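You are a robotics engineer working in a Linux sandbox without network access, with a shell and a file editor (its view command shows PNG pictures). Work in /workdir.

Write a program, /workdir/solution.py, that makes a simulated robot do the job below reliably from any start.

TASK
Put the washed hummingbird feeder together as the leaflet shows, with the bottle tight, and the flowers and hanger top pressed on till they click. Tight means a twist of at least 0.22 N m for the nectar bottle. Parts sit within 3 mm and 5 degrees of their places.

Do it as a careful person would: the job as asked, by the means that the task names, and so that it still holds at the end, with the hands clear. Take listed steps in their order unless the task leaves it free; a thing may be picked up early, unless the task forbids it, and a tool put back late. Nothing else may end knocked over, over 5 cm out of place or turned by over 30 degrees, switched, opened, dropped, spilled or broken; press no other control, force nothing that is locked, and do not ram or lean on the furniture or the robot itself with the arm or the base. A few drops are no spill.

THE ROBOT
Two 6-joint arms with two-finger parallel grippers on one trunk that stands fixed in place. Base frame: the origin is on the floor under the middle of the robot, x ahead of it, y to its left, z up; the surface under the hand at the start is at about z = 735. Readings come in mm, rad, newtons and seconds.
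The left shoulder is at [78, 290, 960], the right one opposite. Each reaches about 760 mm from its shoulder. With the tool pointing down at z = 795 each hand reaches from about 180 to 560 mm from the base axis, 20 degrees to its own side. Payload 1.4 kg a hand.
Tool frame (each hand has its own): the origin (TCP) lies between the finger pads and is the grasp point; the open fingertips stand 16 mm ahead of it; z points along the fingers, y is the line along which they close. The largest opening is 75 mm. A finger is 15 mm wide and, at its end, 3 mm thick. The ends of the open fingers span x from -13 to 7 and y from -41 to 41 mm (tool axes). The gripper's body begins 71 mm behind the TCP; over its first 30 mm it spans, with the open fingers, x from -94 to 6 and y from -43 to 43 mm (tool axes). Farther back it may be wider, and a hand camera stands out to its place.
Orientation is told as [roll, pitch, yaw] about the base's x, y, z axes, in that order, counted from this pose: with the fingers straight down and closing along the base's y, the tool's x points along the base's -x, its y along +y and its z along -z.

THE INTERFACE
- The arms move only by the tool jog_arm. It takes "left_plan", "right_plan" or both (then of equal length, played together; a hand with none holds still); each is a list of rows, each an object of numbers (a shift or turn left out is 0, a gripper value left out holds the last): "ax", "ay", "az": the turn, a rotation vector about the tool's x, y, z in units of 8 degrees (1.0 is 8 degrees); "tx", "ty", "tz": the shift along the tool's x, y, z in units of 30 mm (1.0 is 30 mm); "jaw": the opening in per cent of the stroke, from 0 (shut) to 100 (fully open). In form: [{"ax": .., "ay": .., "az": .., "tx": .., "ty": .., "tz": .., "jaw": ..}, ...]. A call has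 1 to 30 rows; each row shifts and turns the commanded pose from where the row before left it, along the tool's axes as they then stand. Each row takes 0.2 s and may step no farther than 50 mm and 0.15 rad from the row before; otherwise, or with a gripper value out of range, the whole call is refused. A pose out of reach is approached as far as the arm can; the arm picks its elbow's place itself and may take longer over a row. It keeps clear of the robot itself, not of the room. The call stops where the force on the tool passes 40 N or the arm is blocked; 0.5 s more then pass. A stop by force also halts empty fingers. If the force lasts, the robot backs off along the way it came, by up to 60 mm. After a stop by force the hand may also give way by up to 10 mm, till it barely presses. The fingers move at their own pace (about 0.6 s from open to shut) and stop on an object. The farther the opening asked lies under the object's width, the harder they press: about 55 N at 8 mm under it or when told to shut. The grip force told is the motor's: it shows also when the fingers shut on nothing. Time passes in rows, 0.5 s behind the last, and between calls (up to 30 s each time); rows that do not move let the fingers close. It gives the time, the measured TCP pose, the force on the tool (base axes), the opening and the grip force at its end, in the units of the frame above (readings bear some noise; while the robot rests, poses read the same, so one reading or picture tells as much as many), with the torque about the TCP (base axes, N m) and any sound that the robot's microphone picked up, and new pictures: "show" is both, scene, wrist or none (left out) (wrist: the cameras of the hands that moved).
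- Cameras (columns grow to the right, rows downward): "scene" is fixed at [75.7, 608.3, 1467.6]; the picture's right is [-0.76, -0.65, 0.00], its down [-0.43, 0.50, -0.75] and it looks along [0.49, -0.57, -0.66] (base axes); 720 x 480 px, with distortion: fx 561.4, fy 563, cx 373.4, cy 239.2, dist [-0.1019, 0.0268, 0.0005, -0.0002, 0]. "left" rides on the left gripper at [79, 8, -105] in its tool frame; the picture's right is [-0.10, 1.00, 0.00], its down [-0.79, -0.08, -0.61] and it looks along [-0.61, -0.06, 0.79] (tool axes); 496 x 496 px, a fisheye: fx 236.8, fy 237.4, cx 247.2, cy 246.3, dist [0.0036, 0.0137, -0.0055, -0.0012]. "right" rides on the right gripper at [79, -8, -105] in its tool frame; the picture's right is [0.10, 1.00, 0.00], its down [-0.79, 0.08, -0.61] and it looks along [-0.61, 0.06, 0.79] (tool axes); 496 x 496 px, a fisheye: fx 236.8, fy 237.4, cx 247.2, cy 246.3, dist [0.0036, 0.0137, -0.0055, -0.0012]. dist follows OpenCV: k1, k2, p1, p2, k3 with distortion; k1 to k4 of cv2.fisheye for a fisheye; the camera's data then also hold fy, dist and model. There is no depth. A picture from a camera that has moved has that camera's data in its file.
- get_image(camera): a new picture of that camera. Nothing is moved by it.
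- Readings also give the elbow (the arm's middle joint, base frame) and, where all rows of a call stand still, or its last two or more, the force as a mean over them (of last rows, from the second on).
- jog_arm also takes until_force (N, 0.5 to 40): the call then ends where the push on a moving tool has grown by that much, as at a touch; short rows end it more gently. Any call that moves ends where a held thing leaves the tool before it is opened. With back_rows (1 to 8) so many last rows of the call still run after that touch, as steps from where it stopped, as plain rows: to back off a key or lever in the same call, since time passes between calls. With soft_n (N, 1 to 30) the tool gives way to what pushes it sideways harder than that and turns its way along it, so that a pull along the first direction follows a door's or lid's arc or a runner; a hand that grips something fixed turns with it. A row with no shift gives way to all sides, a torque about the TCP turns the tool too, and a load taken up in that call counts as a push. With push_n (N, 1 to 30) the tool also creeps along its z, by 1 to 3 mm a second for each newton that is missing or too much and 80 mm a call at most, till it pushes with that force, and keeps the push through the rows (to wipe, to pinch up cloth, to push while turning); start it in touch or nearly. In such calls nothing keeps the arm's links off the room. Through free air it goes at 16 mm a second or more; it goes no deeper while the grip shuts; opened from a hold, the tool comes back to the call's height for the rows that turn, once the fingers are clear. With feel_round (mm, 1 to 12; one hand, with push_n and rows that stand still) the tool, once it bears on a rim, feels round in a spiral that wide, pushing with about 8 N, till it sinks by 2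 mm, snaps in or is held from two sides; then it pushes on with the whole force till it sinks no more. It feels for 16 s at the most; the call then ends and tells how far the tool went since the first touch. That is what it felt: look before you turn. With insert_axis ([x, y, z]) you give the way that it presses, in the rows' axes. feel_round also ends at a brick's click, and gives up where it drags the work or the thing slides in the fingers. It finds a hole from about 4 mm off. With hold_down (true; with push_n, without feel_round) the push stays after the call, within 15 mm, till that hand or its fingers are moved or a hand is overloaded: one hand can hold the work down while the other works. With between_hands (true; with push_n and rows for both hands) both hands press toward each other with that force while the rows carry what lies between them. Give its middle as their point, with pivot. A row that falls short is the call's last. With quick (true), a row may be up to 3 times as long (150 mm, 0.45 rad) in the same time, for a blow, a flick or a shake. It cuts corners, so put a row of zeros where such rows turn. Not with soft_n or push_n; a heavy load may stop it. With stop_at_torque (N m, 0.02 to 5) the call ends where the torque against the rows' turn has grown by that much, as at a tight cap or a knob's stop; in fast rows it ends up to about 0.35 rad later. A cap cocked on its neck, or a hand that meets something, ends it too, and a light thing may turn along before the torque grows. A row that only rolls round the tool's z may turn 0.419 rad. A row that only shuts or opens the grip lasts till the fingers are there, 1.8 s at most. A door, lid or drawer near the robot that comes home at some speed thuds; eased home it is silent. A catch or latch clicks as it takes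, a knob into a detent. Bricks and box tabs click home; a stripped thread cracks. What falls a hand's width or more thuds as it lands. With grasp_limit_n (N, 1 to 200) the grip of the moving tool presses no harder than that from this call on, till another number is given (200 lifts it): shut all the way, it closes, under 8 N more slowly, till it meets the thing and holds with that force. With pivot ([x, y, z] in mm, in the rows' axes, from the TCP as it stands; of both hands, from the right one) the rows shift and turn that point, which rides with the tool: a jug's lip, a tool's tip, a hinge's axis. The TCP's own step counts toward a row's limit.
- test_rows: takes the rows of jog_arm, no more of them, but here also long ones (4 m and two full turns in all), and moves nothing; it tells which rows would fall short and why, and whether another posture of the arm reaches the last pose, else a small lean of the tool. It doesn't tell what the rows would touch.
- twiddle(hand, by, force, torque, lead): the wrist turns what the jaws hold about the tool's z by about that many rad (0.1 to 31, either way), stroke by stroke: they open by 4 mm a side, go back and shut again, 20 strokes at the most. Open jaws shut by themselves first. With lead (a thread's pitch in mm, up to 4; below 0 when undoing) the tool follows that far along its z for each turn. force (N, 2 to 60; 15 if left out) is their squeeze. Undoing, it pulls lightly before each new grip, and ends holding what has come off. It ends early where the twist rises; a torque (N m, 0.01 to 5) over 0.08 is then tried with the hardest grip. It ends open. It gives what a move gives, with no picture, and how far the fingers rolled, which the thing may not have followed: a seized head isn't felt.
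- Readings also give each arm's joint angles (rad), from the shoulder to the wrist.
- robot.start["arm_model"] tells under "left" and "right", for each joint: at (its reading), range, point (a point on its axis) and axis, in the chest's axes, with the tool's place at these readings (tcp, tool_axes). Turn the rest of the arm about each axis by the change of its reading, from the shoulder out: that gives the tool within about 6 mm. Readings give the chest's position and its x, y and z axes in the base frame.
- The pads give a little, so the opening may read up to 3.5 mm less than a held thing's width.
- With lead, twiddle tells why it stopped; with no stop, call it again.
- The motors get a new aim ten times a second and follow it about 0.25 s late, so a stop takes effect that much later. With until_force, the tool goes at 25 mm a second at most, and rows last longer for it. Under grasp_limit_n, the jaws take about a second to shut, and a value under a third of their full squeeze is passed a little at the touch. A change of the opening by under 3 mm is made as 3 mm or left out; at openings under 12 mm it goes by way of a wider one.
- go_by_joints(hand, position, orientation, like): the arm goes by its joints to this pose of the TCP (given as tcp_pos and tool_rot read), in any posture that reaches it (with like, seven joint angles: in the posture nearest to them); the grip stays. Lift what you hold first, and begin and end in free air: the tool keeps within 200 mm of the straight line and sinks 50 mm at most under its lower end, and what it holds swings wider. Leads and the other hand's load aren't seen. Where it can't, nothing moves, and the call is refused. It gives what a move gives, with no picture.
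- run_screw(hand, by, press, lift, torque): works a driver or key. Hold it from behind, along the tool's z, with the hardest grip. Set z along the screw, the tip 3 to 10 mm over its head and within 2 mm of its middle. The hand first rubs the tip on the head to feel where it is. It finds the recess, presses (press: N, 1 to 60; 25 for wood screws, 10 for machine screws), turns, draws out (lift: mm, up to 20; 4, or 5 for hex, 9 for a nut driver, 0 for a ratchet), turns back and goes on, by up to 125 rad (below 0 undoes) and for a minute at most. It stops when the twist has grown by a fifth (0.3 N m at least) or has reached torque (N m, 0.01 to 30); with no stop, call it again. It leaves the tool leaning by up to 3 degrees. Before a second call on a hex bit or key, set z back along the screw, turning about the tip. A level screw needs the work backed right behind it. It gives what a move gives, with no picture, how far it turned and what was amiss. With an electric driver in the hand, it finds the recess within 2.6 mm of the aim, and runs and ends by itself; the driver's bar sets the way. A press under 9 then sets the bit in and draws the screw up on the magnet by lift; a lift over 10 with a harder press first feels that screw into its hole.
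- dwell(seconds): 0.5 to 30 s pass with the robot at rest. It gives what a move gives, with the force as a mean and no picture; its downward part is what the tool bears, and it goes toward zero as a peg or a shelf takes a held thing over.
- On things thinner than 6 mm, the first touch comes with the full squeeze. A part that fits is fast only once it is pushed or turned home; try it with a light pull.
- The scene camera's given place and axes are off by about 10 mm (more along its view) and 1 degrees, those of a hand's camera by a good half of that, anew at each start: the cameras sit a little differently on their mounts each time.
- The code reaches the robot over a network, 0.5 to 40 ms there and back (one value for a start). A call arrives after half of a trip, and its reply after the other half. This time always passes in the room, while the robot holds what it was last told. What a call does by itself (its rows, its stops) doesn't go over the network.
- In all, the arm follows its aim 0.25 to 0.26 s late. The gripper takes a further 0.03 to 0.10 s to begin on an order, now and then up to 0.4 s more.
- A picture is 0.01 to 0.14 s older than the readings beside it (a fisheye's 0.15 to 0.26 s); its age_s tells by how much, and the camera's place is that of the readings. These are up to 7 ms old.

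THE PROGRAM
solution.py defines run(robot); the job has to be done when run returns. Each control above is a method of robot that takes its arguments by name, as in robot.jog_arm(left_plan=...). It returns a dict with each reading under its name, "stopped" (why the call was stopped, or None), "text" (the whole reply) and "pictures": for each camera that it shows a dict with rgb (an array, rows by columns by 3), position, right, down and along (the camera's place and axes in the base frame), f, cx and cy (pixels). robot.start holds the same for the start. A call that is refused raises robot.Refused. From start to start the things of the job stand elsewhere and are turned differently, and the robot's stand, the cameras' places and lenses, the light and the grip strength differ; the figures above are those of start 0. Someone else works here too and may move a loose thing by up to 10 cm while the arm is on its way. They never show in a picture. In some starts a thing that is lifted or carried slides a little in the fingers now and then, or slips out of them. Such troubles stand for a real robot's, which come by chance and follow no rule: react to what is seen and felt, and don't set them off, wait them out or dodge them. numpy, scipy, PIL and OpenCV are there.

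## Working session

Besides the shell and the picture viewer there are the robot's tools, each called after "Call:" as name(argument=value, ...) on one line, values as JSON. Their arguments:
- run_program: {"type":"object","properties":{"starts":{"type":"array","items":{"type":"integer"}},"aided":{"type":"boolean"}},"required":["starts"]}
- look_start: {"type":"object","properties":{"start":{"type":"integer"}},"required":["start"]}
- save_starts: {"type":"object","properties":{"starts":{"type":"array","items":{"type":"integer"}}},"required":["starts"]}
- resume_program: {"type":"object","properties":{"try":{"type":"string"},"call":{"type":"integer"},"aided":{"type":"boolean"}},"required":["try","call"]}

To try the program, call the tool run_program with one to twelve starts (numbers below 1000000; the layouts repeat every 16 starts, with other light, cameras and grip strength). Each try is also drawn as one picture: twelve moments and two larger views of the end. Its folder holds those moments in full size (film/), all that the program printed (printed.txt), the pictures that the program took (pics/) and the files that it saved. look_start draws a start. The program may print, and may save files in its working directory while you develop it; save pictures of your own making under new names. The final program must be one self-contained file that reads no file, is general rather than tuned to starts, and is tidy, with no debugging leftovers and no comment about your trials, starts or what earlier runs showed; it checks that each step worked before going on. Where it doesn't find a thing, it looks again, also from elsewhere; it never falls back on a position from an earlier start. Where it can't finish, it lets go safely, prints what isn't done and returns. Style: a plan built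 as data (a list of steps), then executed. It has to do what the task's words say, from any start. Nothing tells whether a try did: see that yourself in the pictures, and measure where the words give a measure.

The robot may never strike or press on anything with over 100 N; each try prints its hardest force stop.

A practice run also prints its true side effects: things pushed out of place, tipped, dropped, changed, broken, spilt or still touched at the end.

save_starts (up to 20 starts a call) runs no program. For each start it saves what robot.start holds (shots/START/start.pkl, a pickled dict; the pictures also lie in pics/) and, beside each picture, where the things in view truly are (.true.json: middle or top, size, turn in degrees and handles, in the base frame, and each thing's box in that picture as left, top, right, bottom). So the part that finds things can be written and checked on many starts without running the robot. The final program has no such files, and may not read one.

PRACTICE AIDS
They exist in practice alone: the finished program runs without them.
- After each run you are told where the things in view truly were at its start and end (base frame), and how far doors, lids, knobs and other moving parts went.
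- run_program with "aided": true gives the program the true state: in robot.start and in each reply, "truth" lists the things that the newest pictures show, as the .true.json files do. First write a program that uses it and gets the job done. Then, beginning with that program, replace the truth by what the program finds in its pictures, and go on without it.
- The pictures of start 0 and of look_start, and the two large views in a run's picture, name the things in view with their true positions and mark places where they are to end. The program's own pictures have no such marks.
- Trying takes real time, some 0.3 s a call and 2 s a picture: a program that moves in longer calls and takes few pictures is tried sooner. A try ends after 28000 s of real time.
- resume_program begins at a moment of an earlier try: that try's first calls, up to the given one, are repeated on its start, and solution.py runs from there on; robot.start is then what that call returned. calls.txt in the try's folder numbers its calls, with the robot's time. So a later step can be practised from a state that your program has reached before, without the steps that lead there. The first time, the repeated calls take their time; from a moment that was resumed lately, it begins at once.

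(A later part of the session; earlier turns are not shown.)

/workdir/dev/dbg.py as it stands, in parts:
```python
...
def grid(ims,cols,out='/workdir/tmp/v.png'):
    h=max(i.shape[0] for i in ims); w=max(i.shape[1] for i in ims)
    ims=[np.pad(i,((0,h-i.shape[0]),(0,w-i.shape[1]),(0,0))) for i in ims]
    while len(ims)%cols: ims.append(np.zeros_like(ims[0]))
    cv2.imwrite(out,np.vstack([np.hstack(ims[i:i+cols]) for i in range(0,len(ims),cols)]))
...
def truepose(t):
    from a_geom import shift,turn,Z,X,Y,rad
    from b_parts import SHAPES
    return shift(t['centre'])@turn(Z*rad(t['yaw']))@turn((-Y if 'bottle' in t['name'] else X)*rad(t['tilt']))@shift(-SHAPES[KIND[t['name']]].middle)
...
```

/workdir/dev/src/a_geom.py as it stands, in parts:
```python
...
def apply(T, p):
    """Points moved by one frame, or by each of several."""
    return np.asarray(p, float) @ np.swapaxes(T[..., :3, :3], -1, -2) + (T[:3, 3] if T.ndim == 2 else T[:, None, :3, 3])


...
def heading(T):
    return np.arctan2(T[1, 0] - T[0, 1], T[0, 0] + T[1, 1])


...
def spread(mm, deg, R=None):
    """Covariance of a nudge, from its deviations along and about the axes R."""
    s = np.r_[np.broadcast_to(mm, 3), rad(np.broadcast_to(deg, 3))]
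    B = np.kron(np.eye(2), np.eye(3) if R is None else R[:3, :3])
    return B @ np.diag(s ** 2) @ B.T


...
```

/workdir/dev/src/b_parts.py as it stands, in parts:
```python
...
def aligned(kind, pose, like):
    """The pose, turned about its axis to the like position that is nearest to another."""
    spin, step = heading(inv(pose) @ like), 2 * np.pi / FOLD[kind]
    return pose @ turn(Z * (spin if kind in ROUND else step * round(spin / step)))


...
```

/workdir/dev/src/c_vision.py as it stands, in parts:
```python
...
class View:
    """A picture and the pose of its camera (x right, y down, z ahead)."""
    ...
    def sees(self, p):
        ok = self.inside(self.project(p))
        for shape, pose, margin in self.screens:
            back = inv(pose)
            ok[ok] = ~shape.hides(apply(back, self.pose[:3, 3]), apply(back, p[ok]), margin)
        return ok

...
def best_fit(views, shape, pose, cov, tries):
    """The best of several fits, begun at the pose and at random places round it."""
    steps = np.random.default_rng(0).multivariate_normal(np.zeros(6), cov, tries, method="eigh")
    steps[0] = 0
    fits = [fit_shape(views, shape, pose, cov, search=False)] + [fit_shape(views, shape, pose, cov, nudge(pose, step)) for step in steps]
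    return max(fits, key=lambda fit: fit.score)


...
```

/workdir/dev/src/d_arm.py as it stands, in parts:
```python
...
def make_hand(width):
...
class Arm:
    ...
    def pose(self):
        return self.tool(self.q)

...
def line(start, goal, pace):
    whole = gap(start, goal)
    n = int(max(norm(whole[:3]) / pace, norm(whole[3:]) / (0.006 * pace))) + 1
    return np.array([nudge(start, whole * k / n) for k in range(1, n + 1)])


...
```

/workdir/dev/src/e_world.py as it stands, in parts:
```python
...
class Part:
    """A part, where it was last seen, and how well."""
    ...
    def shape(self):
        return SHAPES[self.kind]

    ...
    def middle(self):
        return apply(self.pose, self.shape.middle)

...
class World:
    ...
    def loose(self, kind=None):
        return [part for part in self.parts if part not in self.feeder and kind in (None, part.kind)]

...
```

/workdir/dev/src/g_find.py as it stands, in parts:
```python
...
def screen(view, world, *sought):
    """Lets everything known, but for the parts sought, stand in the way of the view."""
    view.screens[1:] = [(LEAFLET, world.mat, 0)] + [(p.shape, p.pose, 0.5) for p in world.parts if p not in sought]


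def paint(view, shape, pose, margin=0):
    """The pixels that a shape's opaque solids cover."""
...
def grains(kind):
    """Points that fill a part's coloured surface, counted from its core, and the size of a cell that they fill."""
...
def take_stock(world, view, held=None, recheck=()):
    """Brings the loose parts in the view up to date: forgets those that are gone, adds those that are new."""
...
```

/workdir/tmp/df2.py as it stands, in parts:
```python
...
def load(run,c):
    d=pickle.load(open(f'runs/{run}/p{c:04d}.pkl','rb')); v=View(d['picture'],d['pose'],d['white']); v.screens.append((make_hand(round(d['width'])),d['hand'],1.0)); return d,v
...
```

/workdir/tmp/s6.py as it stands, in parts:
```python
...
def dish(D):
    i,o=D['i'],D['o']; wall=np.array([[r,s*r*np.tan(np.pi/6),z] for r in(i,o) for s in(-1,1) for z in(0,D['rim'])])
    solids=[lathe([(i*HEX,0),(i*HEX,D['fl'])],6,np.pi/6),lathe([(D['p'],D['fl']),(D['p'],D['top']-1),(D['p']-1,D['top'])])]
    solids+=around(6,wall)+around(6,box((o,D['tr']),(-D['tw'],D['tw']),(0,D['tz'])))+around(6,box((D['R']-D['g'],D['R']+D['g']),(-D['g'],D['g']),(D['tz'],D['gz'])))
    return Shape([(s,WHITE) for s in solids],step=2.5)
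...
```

Call:
run_program(starts=[17,18,19,21,22,24,25,26,27,28,30,23], aided=true)

```text
start 17: the program ran to its end; ended at 348 s after 142 calls; force stops 0; side effects: none; picture: runs/042_start17/film.png
truly, at the start (base frame, mm): nectar dish middle [618.0, 23.0, 773.0], turned -177.0 degrees; feeder cover middle [648.0, 397.0, 758.0], turned -160.0 degrees; perch middle [518.0, 355.0, 754.0], turned 180.0 degrees; perch middle [353.0, 289.0, 742.0], turned 50.0 degrees; perch middle [599.0, 184.0, 754.0], turned -84.0 degrees; perch middle [445.0, 342.0, 754.0], turned 98.0 degrees; perch middle [486.0, 254.0, 754.0], turned -132.0 degrees; perch middle [373.0, 84.0, 742.0], turned -49.0 degrees; feeding flower middle [558.0, -153.0, 755.0], turned -58.0 degrees; feeding flower middle [447.0, -282.0, 755.0], turned 13.0 degrees; feeding flower middle [576.0, -208.0, 755.0], turned 80.0 degrees; feeding flower middle [511.0, -377.0, 743.0], turned 40.0 degrees; feeding flower middle [506.0, -193.0, 755.0], turned 175.0 degrees; feeding flower middle [369.0, -189.0, 743.0], turned -149.0 degrees; nectar bottle middle [655.0, -150.0, 814.0], turned -90.0 degrees; hanger top middle [613.0, -275.0, 769.0], turned -72.0 degrees
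truly, at the end (base frame, mm): nectar dish middle [618.0, 23.0, 773.0], turned -177.0 degrees; feeder cover middle [648.0, 397.0, 758.0], turned -160.0 degrees; perch middle [518.0, 355.0, 754.0], turned 180.0 degrees; perch middle [353.0, 289.0, 742.0], turned 50.0 degrees; perch middle [599.0, 184.0, 754.0], turned -84.0 degrees; perch middle [445.0, 342.0, 754.0], turned 98.0 degrees; perch middle [486.0, 254.0, 754.0], turned -132.0 degrees; perch middle [373.0, 84.0, 742.0], turned -49.0 degrees; feeding flower middle [558.0, -153.0, 755.0], turned -58.0 degrees; feeding flower middle [447.0, -282.0, 755.0], turned 13.0 degrees; feeding flower middle [576.0, -208.0, 755.0], turned 80.0 degrees; feeding flower middle [511.0, -377.0, 743.0], turned 40.0 degrees; feeding flower middle [506.0, -193.0, 755.0], turned 175.0 degrees; feeding flower middle [369.0, -189.0, 743.0], turned -149.0 degrees; nectar bottle middle [655.0, -150.0, 814.0], turned -90.0 degrees; hanger top middle [613.0, -275.0, 769.0], turned -72.0 degrees

start 18: the program ran to its end; ended at 280 s after 107 calls; force stops 0; side effects: none; picture: runs/042_start18/film.png
truly, at the start (base frame, mm): nectar dish middle [637.0, 108.0, 773.0], turned 89.0 degrees; feeder cover middle [640.0, 285.0, 758.0], turned -90.0 degrees; perch middle [509.0, 328.0, 754.0], turned 166.0 degrees; perch middle [592.0, 416.0, 747.0], turned 11.0 degrees; perch middle [481.0, 162.0, 754.0], turned 80.0 degrees; perch middle [431.0, 381.0, 754.0], turned 89.0 degrees; perch middle [389.0, 315.0, 747.0], turned -90.0 degrees; perch middle [377.0, 227.0, 742.0], turned -160.0 degrees; feeding flower middle [500.0, -82.0, 755.0], turned -121.0 degrees; feeding flower middle [394.0, -201.0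, 744.0], turned -140.0 degrees; feeding flower middle [536.0, -302.0, 755.0], turned 20.0 degrees; feeding flower middle [433.0, -352.0, 743.0], turned -143.0 degrees; feeding flower middle [548.0, -221.0, 755.0], turned -18.0 degrees; feeding flower middle [418.0, -303.0, 755.0], turned -1.0 degrees; nectar bottle middle [631.0, -115.0, 774.0], turned 108.0 degrees; hanger top middle [634.0, -330.0, 766.0], turned -168.0 degrees
truly, at the end (base frame, mm): nectar dish middle [637.0, 108.0, 773.0], turned 89.0 degrees; feeder cover middle [640.0, 285.0, 758.0], turned -90.0 degrees; perch middle [509.0, 328.0, 754.0], turned 166.0 degrees; perch middle [592.0, 416.0, 747.0], turned 11.0 degrees; perch middle [481.0, 162.0, 754.0], turned 80.0 degrees; perch middle [431.0, 381.0, 754.0], turned 89.0 degrees; perch middle [389.0, 315.0, 747.0], turned -90.0 degrees; perch middle [377.0, 227.0, 742.0], turned -160.0 degrees; feeding flower middle [500.0, -82.0, 755.0], turned -121.0 degrees; feeding flower middle [394.0, -201.0, 744.0], turned -140.0 degrees; feeding flower middle [418.0, -303.0, 755.0], turned -1.0 degrees; nectar bottle middle [631.0, -115.0, 774.0], turned 108.0 degrees; hanger top middle [634.0, -330.0, 766.0], turned -168.0 degrees

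start 19: the program ran to its end; ended at 291 s after 110 calls; force stops 0; side effects: none; picture: runs/042_start19/film.png
truly, at the start (base frame, mm): nectar dish middle [600.0, -60.0, 773.0], turned -90.0 degrees; feeder cover middle [640.0, 185.0, 758.0], turned -90.0 degrees; perch middle [514.0, 255.0, 754.0], turned -141.0 degrees; perch middle [573.0, 328.0, 742.0], turned 71.0 degrees; perch middle [529.0, 63.0, 754.0], turned 179.0 degrees; perch middle [432.0, 242.0, 754.0], turned -107.0 degrees; perch middle [451.0, 139.0, 754.0], turned -107.0 degrees; perch middle [444.0, 69.0, 754.0], turned -120.0 degrees; feeding flower middle [505.0, -210.0, 755.0], turned -53.0 degrees; feeding flower middle [500.0, -326.0, 755.0], turned 136.0 degrees; feeding flower middle [388.0, -330.0, 743.0], turned -174.0 degrees; feeding flower middle [551.0, -327.0, 755.0], turned -9.0 degrees; feeding flower middle [505.0, -471.0, 743.0], turned 78.0 degrees; feeding flower middle [575.0, -417.0, 755.0], turned -85.0 degrees; nectar bottle middle [585.0, -198.0, 774.0], turned -97.0 degrees; hanger top middle [672.0, -443.0, 763.0], turned 167.0 degrees
truly, at the end (base frame, mm): nectar dish middle [600.0, -60.0, 773.0], turned -90.0 degrees; feeder cover middle [640.0, 185.0, 758.0], turned -90.0 degrees; perch middle [514.0, 255.0, 754.0], turned -141.0 degrees; perch middle [573.0, 328.0, 742.0], turned 71.0 degrees; perch middle [529.0, 63.0, 754.0], turned 179.0 degrees; perch middle [432.0, 242.0, 754.0], turned -107.0 degrees; perch middle [451.0, 139.0, 754.0], turned -107.0 degrees; perch middle [444.0, 69.0, 754.0], turned -120.0 degrees; feeding flower middle [505.0, -210.0, 755.0], turned -53.0 degrees; feeding flower middle [500.0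, -326.0, 755.0], turned 136.0 degrees; feeding flower middle [388.0, -330.0, 743.0], turned -174.0 degrees; feeding flower middle [551.0, -327.0, 755.0], turned -9.0 degrees; feeding flower middle [505.0, -471.0, 743.0], turned 78.0 degrees; feeding flower middle [575.0, -417.0, 755.0], turned -85.0 degrees; nectar bottle middle [585.0, -198.0, 774.0], turned -97.0 degrees; hanger top middle [672.0, -443.0, 763.0], turned 167.0 degrees

start 21: the program ran to its end; ended at 277 s after 104 calls; force stops 0; side effects: none; picture: runs/042_start21/film.png
truly, at the start (base frame, mm): nectar dish middle [600.0, 40.0, 773.0], turned -90.0 degrees; feeder cover middle [640.0, 285.0, 758.0], turned -90.0 degrees; perch middle [518.0, 355.0, 754.0], turned 180.0 degrees; perch middle [368.0, 299.0, 742.0], turned 10.0 degrees; perch middle [518.0, 205.0, 754.0], turned -180.0 degrees; perch middle [454.0, 379.0, 754.0], turned -59.0 degrees; perch middle [433.0, 259.0, 754.0], turned -174.0 degrees; perch middle [374.0, 3.0, 742.0], turned 46.0 degrees; feeding flower middle [538.0, -100.0, 755.0], turned -100.0 degrees; feeding flower middle [484.0, -209.0, 755.0], turned -56.0 degrees; feeding flower middle [548.0, -254.0, 755.0], turned 139.0 degrees; feeding flower middle [409.0, -170.0, 755.0], turned -56.0 degrees; feeding flower middle [373.0, -239.0, 743.0], turned -148.0 degrees; feeding flower middle [612.0, -348.0, 743.0], turned -150.0 degrees; nectar bottle middle [701.0, -148.0, 774.0], turned -139.0 degrees; hanger top middle [678.0, -337.0, 764.0], turned -65.0 degrees
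truly, at the end (base frame, mm): nectar dish middle [600.0, 40.0, 773.0], turned -90.0 degrees; feeder cover middle [640.0, 285.0, 758.0], turned -90.0 degrees; perch middle [518.0, 355.0, 754.0], turned -180.0 degrees; perch middle [368.0, 299.0, 742.0], turned 10.0 degrees; perch middle [518.0, 205.0, 754.0], turned -180.0 degrees; perch middle [453.0, 323.0, 754.0], turned -54.0 degrees; perch middle [433.0, 259.0, 754.0], turned -174.0 degrees; perch middle [374.0, 3.0, 742.0], turned 46.0 degrees; feeding flower middle [538.0, -100.0, 755.0], turned -100.0 degrees; feeding flower middle [484.0, -209.0, 755.0], turned -56.0 degrees; feeding flower middle [548.0, -254.0, 755.0], turned 139.0 degrees; feeding flower middle [409.0, -170.0, 755.0], turned -56.0 degrees; feeding flower middle [373.0, -239.0, 743.0], turned -148.0 degrees; feeding flower middle [612.0, -348.0, 743.0], turned -150.0 degrees; nectar bottle middle [701.0, -148.0, 774.0], turned -139.0 degrees; hanger top middle [678.0, -337.0, 764.0], turned -65.0 degrees

start 22: the program ran to its end; ended at 259 s after 99 calls; force stops 0; side effects: none; picture: runs/042_start22/film.png
truly, at the start (base frame, mm): nectar dish middle [608.0, 10.0, 773.0], turned 3.0 degrees; feeder cover middle [640.0, 285.0, 758.0], turned -90.0 degrees; perch middle [514.0, 350.0, 754.0], turned -99.0 degrees; perch middle [649.0, 395.0, 754.0], turned 113.0 degrees; perch middle [512.0, 206.0, 754.0], turned -7.0 degrees; perch middle [446.0, 355.0, 754.0], turned -180.0 degrees; perch middle [375.0, 318.0, 742.0], turned 61.0 degrees; perch middle [362.0, 37.0, 742.0], turned 151.0 degrees; feeding flower middle [538.0, -130.0, 755.0], turned -99.0 degrees; feeding flower middle [373.0,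 -187.0, 743.0], turned -49.0 degrees; feeding flower middle [502.0, -290.0, 755.0], turned -91.0 degrees; feeding flower middle [479.0, -194.0, 755.0], turned -154.0 degrees; feeding flower middle [349.0, -261.0, 743.0], turned -69.0 degrees; feeding flower middle [416.0, -353.0, 743.0], turned 93.0 degrees; nectar bottle middle [680.0, -142.0, 774.0], turned 144.0 degrees; hanger top middle [687.0, -265.0, 769.0], turned 26.0 degrees
truly, at the end (base frame, mm): nectar dish middle [608.0, 10.0, 773.0], turned 3.0 degrees; feeder cover middle [640.0, 285.0, 758.0], turned -90.0 degrees; perch middle [514.0, 350.0, 754.0], turned -99.0 degrees; perch middle [649.0, 395.0, 754.0], turned 113.0 degrees; perch middle [512.0, 206.0, 754.0], turned -7.0 degrees; perch middle [446.0, 355.0, 754.0], turned 180.0 degrees; perch middle [375.0, 318.0, 742.0], turned 61.0 degrees; perch middle [362.0, 37.0, 742.0], turned 151.0 degrees; feeding flower middle [476.0, -87.0, 755.0], turned -103.0 degrees; feeding flower middle [373.0, -187.0, 743.0], turned -49.0 degrees; feeding flower middle [502.0, -290.0, 755.0], turned -92.0 degrees; feeding flower middle [479.0, -194.0, 755.0], turned -154.0 degrees; feeding flower middle [349.0, -261.0, 743.0], turned -69.0 degrees; feeding flower middle [416.0, -353.0, 743.0], turned 93.0 degrees; nectar bottle middle [680.0, -142.0, 774.0], turned 144.0 degrees; hanger top middle [687.0, -265.0, 769.0], turned 26.0 degrees

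start 24: the program ran to its end; ended at 268 s after 103 calls; force stops 0; side effects: none; picture: runs/042_start24/film.png
truly, at the start (base frame, mm): nectar dish middle [600.0, 40.0, 773.0], turned -90.0 degrees; feeder cover middle [640.0, 285.0, 758.0], turned -90.0 degrees; perch middle [518.0, 355.0, 754.0], turned 180.0 degrees; perch middle [387.0, 274.0, 749.0], turned -86.0 degrees; perch middle [508.0, 175.0, 754.0], turned -150.0 degrees; perch middle [444.0, 357.0, 754.0], turned -120.0 degrees; perch middle [429.0, 428.0, 742.0], turned -44.0 degrees; perch middle [393.0, 80.0, 751.0], turned 131.0 degrees; feeding flower middle [501.0, -116.0, 755.0], turned -172.0 degrees; feeding flower middle [448.0, -209.0, 755.0], turned -83.0 degrees; feeding flower middle [580.0, -192.0, 755.0], turned -96.0 degrees; feeding flower middle [721.0, -229.0, 755.0], turned -84.0 degrees; feeding flower middle [489.0, -349.0, 743.0], turned 173.0 degrees; feeding flower middle [406.0, -313.0, 755.0], turned 143.0 degrees; nectar bottle middle [658.0, -95.0, 774.0], turned -64.0 degrees; hanger top middle [596.0, -329.0, 767.0], turned -146.0 degrees
truly, at the end (base frame, mm): nectar dish middle [600.0, 40.0, 773.0], turned -90.0 degrees; feeder cover middle [640.0, 285.0, 758.0], turned -90.0 degrees; perch middle [518.0, 355.0, 754.0], turned 180.0 degrees; perch middle [387.0, 274.0, 749.0], turned -86.0 degrees; perch middle [508.0, 175.0, 754.0], turned -150.0 degrees; perch middle [444.0, 357.0, 754.0], turned -120.0 degrees; perch middle [429.0, 428.0, 742.0], turned -44.0 degrees; perch middle [393.0, 80.0, 751.0], turned 131.0 degrees; feeding flower middle [501.0, -116.0, 755.0], turned -172.0 degrees; feeding flower middle [448.0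, -209.0, 755.0], turned -83.0 degrees; feeding flower middle [580.0, -192.0, 755.0], turned -96.0 degrees; feeding flower middle [721.0, -229.0, 755.0], turned -84.0 degrees; feeding flower middle [489.0, -349.0, 743.0], turned 173.0 degrees; feeding flower middle [406.0, -313.0, 755.0], turned 143.0 degrees; nectar bottle middle [658.0, -95.0, 774.0], turned -64.0 degrees; hanger top middle [596.0, -329.0, 767.0], turned -146.0 degrees

start 25: the program ran to its end; ended at 287 s after 111 calls; force stops 0; side effects: none; picture: runs/042_start25/film.png
truly, at the start (base frame, mm): nectar dish middle [600.0, -10.0, 773.0], turned -90.0 degrees; feeder cover middle [640.0, 235.0, 758.0], turned -90.0 degrees; perch middle [518.0, 305.0, 754.0], turned 180.0 degrees; perch middle [349.0, 221.0, 742.0], turned -91.0 degrees; perch middle [491.0, 176.0, 754.0], turned 83.0 degrees; perch middle [446.0, 305.0, 754.0], turned 180.0 degrees; perch middle [537.0, 396.0, 742.0], turned 52.0 degrees; perch middle [387.0, -127.0, 747.0], turned 90.0 degrees; feeding flower middle [522.0, -137.0, 755.0], turned 24.0 degrees; feeding flower middle [578.0, -415.0, 743.0], turned -112.0 degrees; feeding flower middle [419.0, -405.0, 743.0], turned 132.0 degrees; feeding flower middle [489.0, -413.0, 743.0], turned -126.0 degrees; feeding flower middle [407.0, -294.0, 755.0], turned 70.0 degrees; feeding flower middle [713.0, -233.0, 755.0], turned 162.0 degrees; nectar bottle middle [619.0, -212.0, 774.0], turned -46.0 degrees; hanger top middle [697.0, -334.0, 769.0], turned 112.0 degrees
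truly, at the end (base frame, mm): nectar dish middle [600.0, -10.0, 773.0], turned -90.0 degrees; feeder cover middle [640.0, 235.0, 758.0], turned -90.0 degrees; perch middle [518.0, 305.0, 754.0], turned 180.0 degrees; perch middle [349.0, 221.0, 742.0], turned -91.0 degrees; perch middle [491.0, 176.0, 754.0], turned 83.0 degrees; perch middle [446.0, 305.0, 754.0], turned 180.0 degrees; perch middle [537.0, 396.0, 742.0], turned 52.0 degrees; perch middle [387.0, -127.0, 747.0], turned 90.0 degrees; feeding flower middle [522.0, -137.0, 755.0], turned 24.0 degrees; feeding flower middle [578.0, -415.0, 743.0], turned -112.0 degrees; feeding flower middle [419.0, -405.0, 743.0], turned 132.0 degrees; feeding flower middle [489.0, -413.0, 743.0], turned -126.0 degrees; feeding flower middle [407.0, -294.0, 755.0], turned 70.0 degrees; feeding flower middle [713.0, -233.0, 755.0], turned 162.0 degrees; nectar bottle middle [616.0, -214.0, 775.0], turned -137.0 degrees; hanger top middle [697.0, -334.0, 769.0], turned 112.0 degrees

start 26: the program ran to its end; ended at 275 s after 108 calls; force stops 0; side effects: none; picture: runs/042_start26/film.png
truly, at the start (base frame, mm): nectar dish middle [600.0, 140.0, 773.0], turned -90.0 degrees; feeder cover middle [655.0, 474.0, 758.0], turned 111.0 degrees; perch middle [518.0, 455.0, 754.0], turned 180.0 degrees; perch middle [357.0, 488.0, 742.0], turned -20.0 degrees; perch middle [487.0, 265.0, 754.0], turned -166.0 degrees; perch middle [446.0, 455.0, 754.0], turned 180.0 degrees; perch middle [378.0, 375.0, 747.0], turned -51.0 degrees; perch middle [388.0, 303.0, 749.0], turned 160.0 degrees; feeding flower middle [462.0, 2.0, 755.0], turned -98.0 degrees; feeding flower middle [368.0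, -74.0, 743.0], turned 45.0 degrees; feeding flower middle [519.0, -89.0, 755.0], turned -174.0 degrees; feeding flower middle [505.0, -257.0, 743.0], turned -162.0 degrees; feeding flower middle [389.0, -269.0, 743.0], turned 65.0 degrees; feeding flower middle [369.0, -143.0, 743.0], turned 109.0 degrees; nectar bottle middle [592.0, -11.0, 774.0], turned -23.0 degrees; hanger top middle [686.0, -212.0, 769.0], turned 172.0 degrees
truly, at the end (base frame, mm): nectar dish middle [600.0, 140.0, 773.0], turned -90.0 degrees; feeder cover middle [655.0, 474.0, 758.0], turned 111.0 degrees; perch middle [518.0, 455.0, 754.0], turned 180.0 degrees; perch middle [357.0, 488.0, 742.0], turned -20.0 degrees; perch middle [487.0, 265.0, 754.0], turned -166.0 degrees; perch middle [446.0, 455.0, 754.0], turned 180.0 degrees; perch middle [378.0, 375.0, 747.0], turned -51.0 degrees; perch middle [388.0, 303.0, 749.0], turned 160.0 degrees; feeding flower middle [462.0, 2.0, 755.0], turned -98.0 degrees; feeding flower middle [368.0, -74.0, 743.0], turned 45.0 degrees; feeding flower middle [519.0, -89.0, 755.0], turned -174.0 degrees; feeding flower middle [505.0, -257.0, 743.0], turned -162.0 degrees; feeding flower middle [389.0, -269.0, 743.0], turned 65.0 degrees; feeding flower middle [369.0, -143.0, 743.0], turned 109.0 degrees; nectar bottle middle [591.0, -12.0, 774.0], turned -21.0 degrees; hanger top middle [686.0, -212.0, 769.0], turned 172.0 degrees

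start 27: the program ran to its end; ended at 290 s after 110 calls; force stops 0; side effects: none; picture: runs/042_start27/film.png
truly, at the start (base frame, mm): nectar dish middle [624.0, -41.0, 773.0], turned -173.0 degrees; feeder cover middle [640.0, 235.0, 758.0], turned -90.0 degrees; perch middle [518.0, 305.0, 754.0], turned 180.0 degrees; perch middle [564.0, 368.0, 748.0], turned -141.0 degrees; perch middle [590.0, 124.0, 754.0], turned -96.0 degrees; perch middle [446.0, 305.0, 754.0], turned 180.0 degrees; perch middle [383.0, 303.0, 748.0], turned -26.0 degrees; perch middle [401.0, -139.0, 754.0], turned 29.0 degrees; feeding flower middle [569.0, -169.0, 755.0], turned -88.0 degrees; feeding flower middle [546.0, -418.0, 743.0], turned -151.0 degrees; feeding flower middle [389.0, -238.0, 743.0], turned 123.0 degrees; feeding flower middle [451.0, 99.0, 755.0], turned -5.0 degrees; feeding flower middle [517.0, -226.0, 755.0], turned -143.0 degrees; feeding flower middle [358.0, -305.0, 743.0], turned -78.0 degrees; nectar bottle middle [587.0, -316.0, 774.0], turned 166.0 degrees; hanger top middle [684.0, -295.0, 769.0], turned -139.0 degrees
truly, at the end (base frame, mm): nectar dish middle [624.0, -41.0, 773.0], turned -173.0 degrees; feeder cover middle [640.0, 235.0, 758.0], turned -90.0 degrees; perch middle [518.0, 305.0, 754.0], turned 180.0 degrees; perch middle [564.0, 368.0, 748.0], turned -141.0 degrees; perch middle [590.0, 124.0, 754.0], turned -96.0 degrees; perch middle [446.0, 305.0, 754.0], turned 180.0 degrees; perch middle [383.0, 303.0, 748.0], turned -26.0 degrees; perch middle [401.0, -139.0, 754.0], turned 29.0 degrees; feeding flower middle [569.0, -169.0, 755.0], turned -88.0 degrees; feeding flower middle [546.0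, -418.0, 743.0], turned -151.0 degrees; feeding flower middle [389.0, -238.0, 743.0], turned 123.0 degrees; feeding flower middle [451.0, 99.0, 755.0], turned -5.0 degrees; feeding flower middle [517.0, -226.0, 755.0], turned -143.0 degrees; feeding flower middle [336.0, -395.0, 743.0], turned -77.0 degrees; nectar bottle middle [587.0, -316.0, 774.0], turned 166.0 degrees; hanger top middle [684.0, -295.0, 769.0], turned -139.0 degrees

start 28: the program ran to its end; ended at 376 s after 151 calls; force stops 0; side effects: none; picture: runs/042_start28/film.png
truly, at the start (base frame, mm): nectar dish middle [597.0, 52.0, 773.0], turned -170.0 degrees; feeder cover middle [640.0, 335.0, 758.0], turned -90.0 degrees; perch middle [491.0, 377.0, 754.0], turned -176.0 degrees; perch middle [528.0, 474.0, 742.0], turned 148.0 degrees; perch middle [536.0, 222.0, 754.0], turned 157.0 degrees; perch middle [421.0, 425.0, 754.0], turned -1.0 degrees; perch middle [486.0, 321.0, 754.0], turned -168.0 degrees; perch middle [386.0, 213.0, 749.0], turned -26.0 degrees; feeding flower middle [565.0, -81.0, 755.0], turned 19.0 degrees; feeding flower middle [433.0, -286.0, 743.0], turned -44.0 degrees; feeding flower middle [546.0, -282.0, 744.0], turned -162.0 degrees; feeding flower middle [465.0, -177.0, 755.0], turned 174.0 degrees; feeding flower middle [464.0, -225.0, 755.0], turned 180.0 degrees; feeding flower middle [370.0, -193.0, 743.0], turned 88.0 degrees; nectar bottle middle [685.0, -91.0, 774.0], turned 28.0 degrees; hanger top middle [692.0, -188.0, 769.0], turned -42.0 degrees
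truly, at the end (base frame, mm): nectar dish middle [597.0, 52.0, 773.0], turned -170.0 degrees; feeder cover middle [640.0, 335.0, 758.0], turned -90.0 degrees; perch middle [491.0, 377.0, 754.0], turned -176.0 degrees; perch middle [528.0, 474.0, 742.0], turned 148.0 degrees; perch middle [536.0, 222.0, 754.0], turned 157.0 degrees; perch middle [421.0, 425.0, 754.0], turned -1.0 degrees; perch middle [486.0, 321.0, 754.0], turned -168.0 degrees; perch middle [386.0, 213.0, 749.0], turned -26.0 degrees; feeding flower middle [565.0, -81.0, 755.0], turned 19.0 degrees; feeding flower middle [433.0, -286.0, 743.0], turned -44.0 degrees; feeding flower middle [546.0, -282.0, 744.0], turned -162.0 degrees; feeding flower middle [465.0, -177.0, 755.0], turned 174.0 degrees; feeding flower middle [464.0, -225.0, 755.0], turned 180.0 degrees; feeding flower middle [370.0, -193.0, 743.0], turned 88.0 degrees; nectar bottle middle [685.0, -91.0, 774.0], turned 28.0 degrees; hanger top middle [692.0, -188.0, 769.0], turned -42.0 degrees

start 30: the program ran to its end; ended at 277 s after 107 calls; force stops 0; side effects: none; picture: runs/042_start30/film.png
truly, at the start (base frame, mm): nectar dish middle [600.0, 90.0, 773.0], turned -90.0 degrees; feeder cover middle [676.0, 413.0, 758.0], turned -179.0 degrees; perch middle [502.0, 433.0, 754.0], turned -3.0 degrees; perch middle [518.0, 330.0, 754.0], turned -180.0 degrees; perch middle [581.0, 230.0, 754.0], turned -166.0 degrees; perch middle [446.0, 405.0, 754.0], turned -180.0 degrees; perch middle [446.0, 330.0, 754.0], turned -180.0 degrees; perch middle [358.0, 275.0, 742.0], turned -134.0 degrees; feeding flower middle [471.0, -46.0, 755.0], turned -16.0 degrees; feeding flower middle [394.0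, -115.0, 746.0], turned 69.0 degrees; feeding flower middle [715.0, -189.0, 755.0], turned 79.0 degrees; feeding flower middle [388.0, -266.0, 743.0], turned 179.0 degrees; feeding flower middle [551.0, -163.0, 755.0], turned -176.0 degrees; feeding flower middle [530.0, -259.0, 755.0], turned -134.0 degrees; nectar bottle middle [590.0, -96.0, 774.0], turned 35.0 degrees; hanger top middle [635.0, -229.0, 769.0], turned -35.0 degrees
truly, at the end (base frame, mm): nectar dish middle [600.0, 90.0, 773.0], turned -90.0 degrees; feeder cover middle [676.0, 413.0, 758.0], turned -179.0 degrees; perch middle [502.0, 433.0, 754.0], turned -3.0 degrees; perch middle [518.0, 330.0, 754.0], turned -180.0 degrees; perch middle [581.0, 230.0, 754.0], turned -166.0 degrees; perch middle [446.0, 405.0, 754.0], turned -180.0 degrees; perch middle [446.0, 330.0, 754.0], turned -180.0 degrees; perch middle [358.0, 275.0, 742.0], turned -134.0 degrees; feeding flower middle [471.0, -46.0, 755.0], turned -16.0 degrees; feeding flower middle [394.0, -115.0, 746.0], turned 69.0 degrees; feeding flower middle [715.0, -189.0, 755.0], turned 79.0 degrees; feeding flower middle [388.0, -266.0, 743.0], turned 179.0 degrees; feeding flower middle [551.0, -163.0, 755.0], turned -176.0 degrees; feeding flower middle [530.0, -259.0, 755.0], turned -134.0 degrees; nectar bottle middle [590.0, -96.0, 774.0], turned 35.0 degrees; hanger top middle [635.0, -229.0, 769.0], turned -35.0 degrees

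start 23: the program ran to its end; ended at 292 s after 110 calls; force stops 0; side effects: none; picture: runs/042_start23/film.png
truly, at the start (base frame, mm): nectar dish middle [600.0, -10.0, 773.0], turned -90.0 degrees; feeder cover middle [681.0, 318.0, 757.0], turned 12.0 degrees; perch middle [448.0, 255.0, 754.0], turned 88.0 degrees; perch middle [357.0, 326.0, 742.0], turned 165.0 degrees; perch middle [518.0, 155.0, 754.0], turned 180.0 degrees; perch middle [449.0, 315.0, 754.0], turned -93.0 degrees; perch middle [547.0, 368.0, 749.0], turned 135.0 degrees; perch middle [388.0, 130.0, 749.0], turned -178.0 degrees; feeding flower middle [461.0, -107.0, 755.0], turned 5.0 degrees; feeding flower middle [388.0, -349.0, 743.0], turned -102.0 degrees; feeding flower middle [350.0, -264.0, 743.0], turned -101.0 degrees; feeding flower middle [779.0, -284.0, 743.0], turned -138.0 degrees; feeding flower middle [544.0, -380.0, 746.0], turned 94.0 degrees; feeding flower middle [696.0, -396.0, 743.0], turned 127.0 degrees; nectar bottle middle [596.0, -190.0, 774.0], turned 90.0 degrees; hanger top middle [612.0, -308.0, 769.0], turned -162.0 degrees
truly, at the end (base frame, mm): nectar dish middle [600.0, -10.0, 773.0], turned -90.0 degrees; feeder cover middle [681.0, 318.0, 757.0], turned 12.0 degrees; perch middle [448.0, 255.0, 754.0], turned 88.0 degrees; perch middle [357.0, 326.0, 742.0], turned 165.0 degrees; perch middle [518.0, 155.0, 754.0], turned -180.0 degrees; perch middle [449.0, 315.0, 754.0], turned -93.0 degrees; perch middle [547.0, 368.0, 749.0], turned 135.0 degrees; perch middle [388.0, 130.0, 749.0], turned -178.0 degrees; feeding flower middle [461.0, -107.0, 755.0], turned 5.0 degrees; feeding flower middle [388.0,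 -349.0, 743.0], turned -102.0 degrees; feeding flower middle [350.0, -264.0, 743.0], turned -101.0 degrees; feeding flower middle [779.0, -284.0, 743.0], turned -138.0 degrees; feeding flower middle [544.0, -380.0, 746.0], turned 94.0 degrees; feeding flower middle [696.0, -396.0, 743.0], turned 127.0 degrees; nectar bottle middle [590.0, -188.0, 774.0], turned 85.0 degrees; hanger top middle [612.0, -308.0, 769.0], turned -162.0 degrees
```

```bash
cd /workdir; for d in runs/042_*; do echo $d $(grep "flaws" $d/log.txt | awk '{print $3,$4,$5}') $(grep " mat " $d/log.txt) $(grep "STEP tour" $d/log.txt | awk '{print $8,$10}') $(ls $d/p*.pkl | wc -l); done; du -sh runs; python - <<'E'
import pickle,glob
d=pickle.load(open(sorted(glob.glob('/workdir/runs/042_start17/p0*.pkl'))[-1],'rb'))
print(len(d['truth']),d['truth'][0])
E
```

```text
runs/042_start17 left 8 2.80 right 8 2.77 [100] mat [571.4 54.8 747. ] 0.00 ['perch'] 87 537 48
runs/042_start18 left 8 1.63 right 8 3.44 [61] mat [581.2 67.9 747. ] 0.00 [] 73 431 38
runs/042_start19 left 8 1.78 right 8 2.12 [61] mat [587.4 -61.6 747. ] -0.75 [] 80 483 39
runs/042_start21 left 8 1.96 right 8 1.50 [58] mat [560.6 27.6 747. ] 0.50 [] 78 468 38
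runs/042_start22 left 8 1.16 right 8 1.86 [53] mat [538.1 45. 747. ] -0.75 [] 79 470 38
runs/042_start23 left 8 1.57 right 8 2.24 [65] mat [602.3 -3.9 747. ] 0.00 [] 74 463 38
runs/042_start24 left 8 1.24 right 8 2.16 [56] mat [549.6 75.4 747. ] 0.00 [] 93 508 38
runs/042_start25 left 8 1.27 right 8 2.46 [61] mat [575.9 5.6 747. ] 1.00 [] 83 485 39
runs/042_start26 left 8 2.06 right 8 1.37 [59] mat [559.8 165.7 747. ] 1.25 [] 77 461 39
runs/042_start27 left 8 1.94 right 8 1.84 [61] mat [567.5 -3.6 747. ] 0.00 [] 85 497 39
runs/042_start28 left 8 1.21 right 8 1.77 [106] mat [580.5 102.4 747. ] 1.00 ['bottle'] 83 537 50
runs/042_start30 left 8 1.48 right 8 1.84 [58] mat [558.4 104.8 747. ] 0.00 [] 88 486 39
3.0G	runs
16 {'name': 'nectar dish', 'centre': [618.0, 23.0, 773.0], 'size': [180.0, 164.0, 53.0], 'yaw': -177.0, 'tilt': 0, 'foot_top_z': [747.0, 800.0]}
```

```bash
cd /workdir && cat > tmp/bench.py <<'E'
"""Recognition bench on stored aided pictures."""
import sys; sys.path[:0]=['/workdir/dev/src','/workdir/dev']
from k_job import *
import pickle,dbg,glob,devlog,copy,time
devlog.S['quiet']=True
def runs(): return sorted(glob.glob('/workdir/runs/042_*')+glob.glob('/workdir/runs/041_*'))
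def load(run):
    cps=sorted(glob.glob(run+'/w[0-9]*.pkl')); w=next(x for x in (pickle.load(open(f,'rb')) for f in cps) if x.surveyed)
    first=int([l for l in open(run+'/log.txt') if 'flaws right' in l][0].split(']')[0][1:])
    off=None; known={}
    for f in sorted(glob.glob(run+'/p[0-9]*.pkl')):
        d=pickle.load(open(f,'rb')); c=int(f[-8:-4])
        if off is None:
            t=dbg.truepose([t for t in d['truth'] if t['name']=='nectar dish'][0]); off=aligned('dish',w.dish.pose,t)@inv(t)
        if c<=first: continue
        if '041' in run and c>first+70: break
        v=View(d['picture'],d['pose'],w.arms[d['arm']=='right'].white); v.screens.append((make_hand(round(d['width'])),d['hand'],1.0))
        T=[]
        for t in d['truth']:
            if t['name'] in dbg.KIND and t['name']!='nectar dish':
                p=Part(dbg.KIND[t['name']],off@dbg.truepose(t)); p.true_tilt=t['tilt']; T.append(p)
        yield c,w,v,T
E
cat > tmp/col.py <<'E'
import sys; sys.path.insert(0,'/workdir/tmp')
from bench import *
out=[]
for run in runs()[int(sys.argv[1])::2]:
    for c,w,v,T in load(run):
        if c%2 and len(out)%3: continue
        w.parts=[w.dish]+T
        for p in T:
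            d=norm(p.middle-v.pose[:3,3])
            if p.true_tilt in(0,180) and d<330 and p.kind in('flower','perch','hanger'):
                screen(v,w,p)
                if v.sees(apply(p.pose,p.shape.corners)).mean()<0.97: continue
                f=best_fit([v],p.shape,p.pose,spread(3,(1,1,3)),2)
                if f.score>0.42:
                    m=paint(v,p.shape,f.pose).astype(np.uint8); k=np.ones((3,3),np.uint8)
                    ins=cv2.erode(m,k)>0; outs=(cv2.dilate(m,k,iterations=12)>0)&~(cv2.dilate(m,k,iterations=3)>0)
                    for o in T:
                        if o is not p and o.kind==p.kind: outs&=~paint(v,o.shape,o.pose,8)
                    out.append((run[-2:],c,p.kind,p.middle[2]<749,d,v.hsv[ins].astype(np.float16),v.hsv[outs][::3].astype(np.float16)))
pickle.dump(out,open(f'/workdir/tmp/col{sys.argv[1]}.pkl','wb')); print(len(out))
E
time (python tmp/col.py 0 & python tmp/col.py 1; wait)
cat > tmp/col2.py <<'E'
import pickle,numpy as np,cv2,sys; sys.path.insert(0,'/workdir/dev'); import dbg
D=pickle.load(open('/workdir/tmp/col0.pkl','rb'))+pickle.load(open('/workdir/tmp/col1.pkl','rb'))
ims=[]
for table in (True,False):
  E=[d for d in D if d[2]=='flower' and d[3]==table]
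  a=np.vstack([d[5] for d in E]).astype(float); b=np.vstack([d[6] for d in E]).astype(float)
  for (i,ri),(j,rj) in (((0,(10,70)),(1,(0,1.01))),((0,(10,70)),(2,(0,1.8))),((1,(0,1.01)),(2,(0,1.8)))):
    H=[np.log1p(np.histogram2d(x[:,j],x[:,i],(100,120),(rj,ri))[0]/len(x)*1e5) for x in (a,b)]
    im=np.clip(np.dstack([H[1],0.5*(H[0]+H[1]),H[0]])*40,0,255).astype(np.uint8)[::-1]; im=cv2.resize(im,None,fx=4,fy=4,interpolation=0)
    for k in range(1,6): cv2.line(im,(80*k,0),(80*k,400),(90,90,90))
    for k in range(1,5): cv2.line(im,(0,80*k),(480,80*k),(90,90,90))
    cv2.putText(im,f"x {'hsv'[i]}{ri} y {'hsv'[j]}{rj}",(3,14),0,.5,(255,255,255)); ims.append(im)
dbg.grid(ims,3)
E
python tmp/col2.py
```

```text
175
178
real	0m42.827s
user	1m24.463s
sys	0m0.495s
```

View /workdir/tmp/v.png

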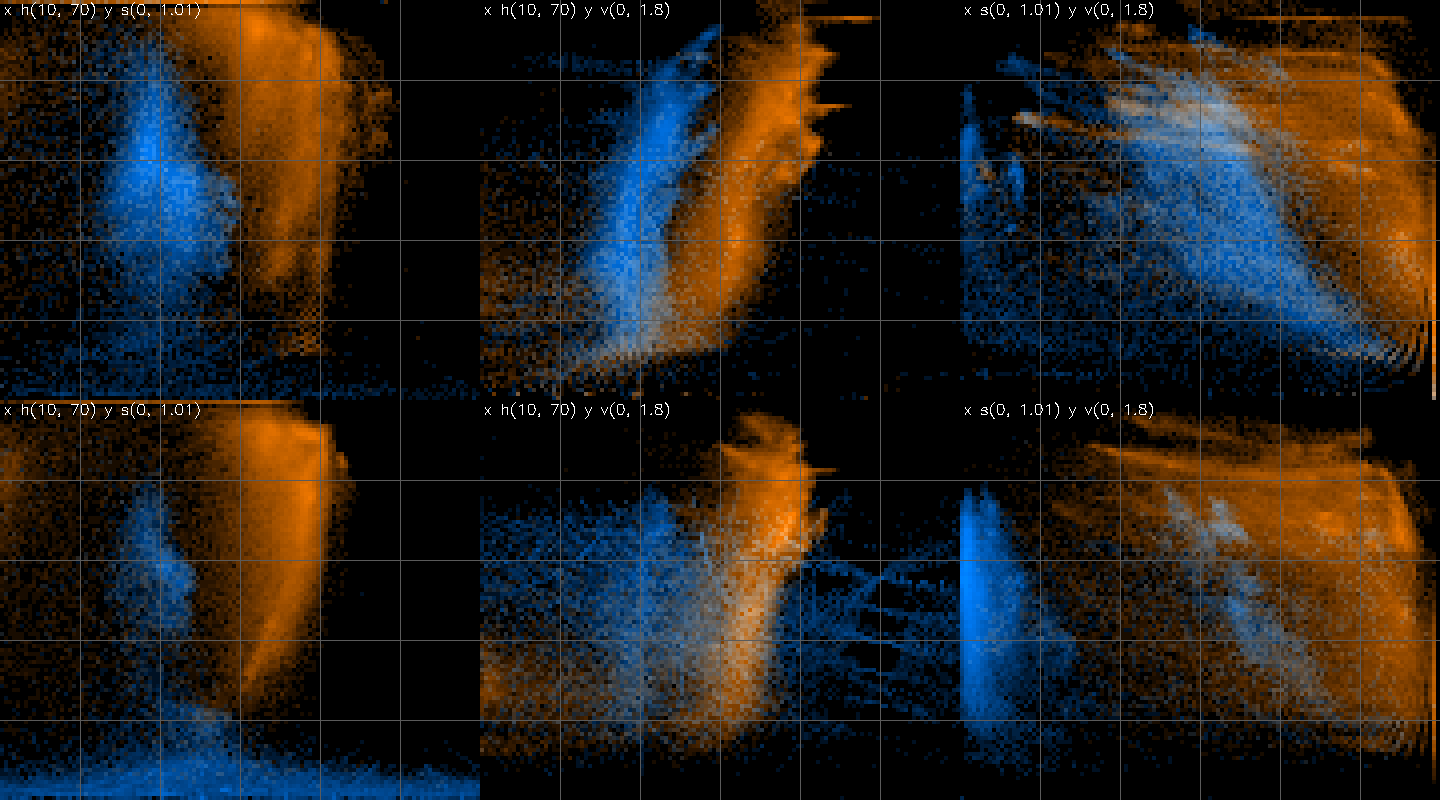

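```bash
cd /workdir && cat > tmp/col3.py <<'E'
import pickle,numpy as np
from scipy.optimize import minimize
D=pickle.load(open('/workdir/tmp/col0.pkl','rb'))+pickle.load(open('/workdir/tmp/col1.pkl','rb'))
def get(kind,table=None):
    E=[d for d in D if d[2]==kind and table in(None,d[3])]
    rng=np.random.default_rng(0)
    f=lambda k:np.vstack([d[k][rng.integers(len(d[k]),size=300)] for d in E if len(d[k])]).astype(float)
    return f(5),f(6)
a,b=get('flower',True)
ok=lambda x:(x[:,0]>20)&(x[:,0]<68)&(x[:,1]>0.25)
A,B=a[ok(a)],b[ok(b)]
def loss(w): return np.logaddexp(0,-(A@w[:3]+w[3])).mean()+4*np.logaddexp(0,B@w[:3]+w[3]).mean()
w=minimize(loss,[1,10,-5,-40]).x; print(w,w/w[0])
def rate(name,f,kind):
    for t in (True,False):
        try: a,b=get(kind,t)
        except: continue
        print(name,'table' if t else 'mat',f(*a.T).mean().round(3),f(*b.T).mean().round(4))
rate('old',lambda h,s,v:(h>40)&(h<68)&(s>.25)&(v>.45),'flower')
for c in (40,42,44,46):
    rate(f'new{c}',lambda h,s,v:(h+18*s-5*v>c)&(h>25)&(h<68)&(s>.25)&(v>.2),'flower')
rate('green',lambda h,s,v:(h>75)&(h<175)&(s>.17)&(v>.06),'perch')
rate('red',lambda h,s,v:((h-335)%360<37)&(s>.16)&(v>.25),'hanger')
E
python tmp/col3.py
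cat > tmp/b1.py <<'E'
import sys; sys.path.insert(0,'/workdir/tmp')
from bench import *
res=[]
for run in runs()[int(sys.argv[1])::2]:
    for c,w,v,T in load(run):
        eye=v.pose[:3,3]; w.parts=[w.dish]+T; vis={}
        for p in T:
            screen(v,w,p); vis[p]=v.sees(apply(p.pose,grains(p.kind)[0]+LOOKS[p.kind].core)).mean()
        w.parts=[w.dish]; t0=time.time()
        take_stock(w,v); dt=time.time()-t0; found=w.loose(); used=[]
        for p in T:
            q=min((q for q in found if q.kind==p.kind),key=lambda q:norm(q.middle-p.middle),default=None)
            hit=q is not None and norm(q.middle-p.middle)<0.9*p.shape.radius
            if hit: used.append(q)
            d=norm(p.middle-eye)
            if hit or (vis[p]>0.8 and d<SIGHT-15):
                yaw=np.degrees(heading(inv(p.pose)@q.pose)) if hit and p.kind=='perch' and p.true_tilt==0 else 0
                res.append(dict(run=run[-11:],c=c,kind=p.kind,d=d,vis=vis[p],tt=p.true_tilt,hit=hit,tilt=q.tilt if hit else -1,yaw=yaw,merit=q.merit if hit else -9,err=q.middle-p.middle if hit else None,raw=apply(q.seen,q.shape.middle)-p.middle if hit else None,at=p.middle,dt=dt))
        for q in found:
            if q not in used: res.append(dict(run=run[-11:],c=c,kind=q.kind,d=norm(q.middle-eye),false=True,merit=q.merit,at=q.middle,tilt=q.tilt))
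pickle.dump(res,open(f'/workdir/tmp/b1_{sys.argv[2]}_{sys.argv[1]}.pkl','wb'))
E
cat > tmp/b2.py <<'E'
import pickle,sys,numpy as np
R=sum((pickle.load(open(f'/workdir/tmp/b1_{sys.argv[1]}_{k}.pkl','rb')) for k in (0,1)),[])
F=[r for r in R if r.get('false')]; R=[r for r in R if not r.get('false')]
bad=lambda r:r['hit'] and (abs(r['tilt']-r['tt'])>(12 if r['d']<220 else 25) or abs(r['yaw'])>(8 if r['d']<220 else 25))
for kind in ('perch','flower','cover','hanger','bottle'):
    s=kind.ljust(7)
    for lo,hi in ((0,220),(220,330),(330,500)):
        E=[r for r in R if r['kind']==kind and lo<r['d']<hi]
        s+=f"| n {len(E):3d} miss {sum(not r['hit'] for r in E):3d} wrong {sum(bad(r) for r in E):3d} (part hid {sum(bad(r) for r in E if r['vis']<0.8):2d}) false {sum(r['kind']==kind and lo<r['d']<hi for r in F):2d} "
    print(s)
print('time',np.mean([r['dt'] for r in R]))
if len(sys.argv)>2:
    lo,hi=map(int,sys.argv[3:5])
    for r in R+F:
        if r['kind'] in sys.argv[2] and lo<r['d']<hi and (r.get('false') or not r['hit'] or bad(r)): print(r['run'],r['c'],r['kind'],r['at'].round(),'d',round(r['d']),'FALSE' if r.get('false') else f"vis {r['vis']:.1f} true {r['tt']}",'got',round(r['tilt']),round(r.get('yaw',0)),round(r['merit'],2))
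E
time (python tmp/b1.py 0 old & python tmp/b1.py 1 old; wait); python tmp/b2.py old
```

```text
[  0.82704094  16.31025862  -1.30110659 -39.40474749] [  1.          19.72122282  -1.573207   -47.64546187]
old table 0.781 0.0
old mat 0.864 0.0
new40 table 0.944 0.0589
new40 mat 0.943 0.0026
new42 table 0.935 0.0152
new42 mat 0.927 0.0007
new44 table 0.916 0.003
new44 mat 0.904 0.0001
new46 table 0.88 0.0003
new46 mat 0.87 0.0
green table 0.91 0.0
green mat 0.969 0.0
red mat 0.976 0.0016
Still running in the background as job /tmp/bash_jobs.1000/a03d350c7eb2 (pid 6910).
```

```bash
cd /workdir; cat /tmp/bash_jobs.1000/a03d350c7eb2/stdout | tail -8; cat /tmp/bash_jobs.1000/a03d350c7eb2/stderr; ps aux | grep b1.py | head; ls tmp/b1_*
```

```text
new42 mat 0.927 0.0007
new44 table 0.916 0.003
new44 mat 0.904 0.0001
new46 table 0.88 0.0003
new46 mat 0.87 0.0
green table 0.91 0.0
green mat 0.969 0.0
red mat 0.976 0.0016
agent     7148  0.0  0.0   4320  2680 ?        S    10:50   0:00 grep b1.pyls: cannot access 'tmp/b1_*': No such file or directory
```

```bash
cd /workdir; ls tmp/b1_*; cat > tmp/prof.py <<'E'
import sys; sys.path.insert(0,'/workdir/tmp')
from bench import *
import cProfile,pstats
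L=list(load(runs()[5])); print(len(L))
def f():
    for c,w,v,T in L[10:13]:
        w.parts=[w.dish]; t0=time.time(); take_stock(w,v); print(len(w.parts),time.time()-t0)
cProfile.run('f()','/workdir/tmp/prof'); pstats.Stats('/workdir/tmp/prof').sort_stats('cumtime').print_stats(22)
E
python tmp/prof.py | cut -c1-150 | grep -v "^$"
```

```text
22
6 39.269444942474365
6 34.67093324661255
5 35.69782018661499
Sun Dec 27 10:59:11 2026    /workdir/tmp/prof
         7375590 function calls (7375483 primitive calls) in 108.377 seconds
   Ordered by: cumulative time
   List reduced from 344 to 22 due to restriction <22>
   ncalls  tottime  percall  cumtime  percall filename:lineno(function)
        1    0.000    0.000  109.638  109.638 {built-in method builtins.exec}
        1    0.000    0.000  109.638  109.638 <string>:1(<module>)
        1    0.000    0.000  109.638  109.638 /workdir/tmp/prof.py:5(f)
        3    0.110    0.037  109.638   36.546 /workdir/dev/src/g_find.py:134(take_stock)
       21    0.010    0.000  108.709    5.177 /workdir/dev/src/g_find.py:105(identify)
      177    0.105    0.001   87.601    0.495 /workdir/dev/src/c_vision.py:166(best_fit)
      708    1.206    0.002   87.396    0.123 /workdir/dev/src/c_vision.py:135(fit_shape)
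     1062   48.984    0.046   53.183    0.050 /workdir/dev/src/c_vision.py:174(vote)
      198    0.089    0.000   20.234    0.102 /workdir/dev/src/g_find.py:82(guesses)
      729    1.540    0.002   20.191    0.028 /workdir/dev/src/g_find.py:70(overlap)
     6372    0.047    0.000   19.909    0.003 /workdir/dev/src/c_vision.py:142(<genexpr>)
     3186    2.109    0.001   19.862    0.006 /workdir/dev/src/c_vision.py:81(__init__)
    17560    7.042    0.000   16.597    0.001 /workdir/dev/src/c_vision.py:38(project)
    20402    3.856    0.000    9.885    0.000 /workdir/dev/src/a_geom.py:200(hides)
     3208    0.305    0.000    8.699    0.003 /workdir/dev/src/c_vision.py:66(sees)
     6372    0.025    0.000    8.071    0.001 /workdir/dev/src/c_vision.py:149(<genexpr>)
     3186    2.440    0.001    8.046    0.003 /workdir/dev/src/c_vision.py:112(peaks)
    63042    5.810    0.000    6.114    0.000 /workdir/dev/src/a_geom.py:54(apply)
   176358    5.873    0.000    5.873    0.000 {method 'reduce' of 'numpy.ufunc' objects}
     9558    0.069    0.000    4.138    0.000 /workdir/dev/src/c_vision.py:116(<genexpr>)
    10280    0.199    0.000    4.110    0.000 {built-in method builtins.sum}ls: cannot access 'tmp/b1_*': No such file or directory
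```

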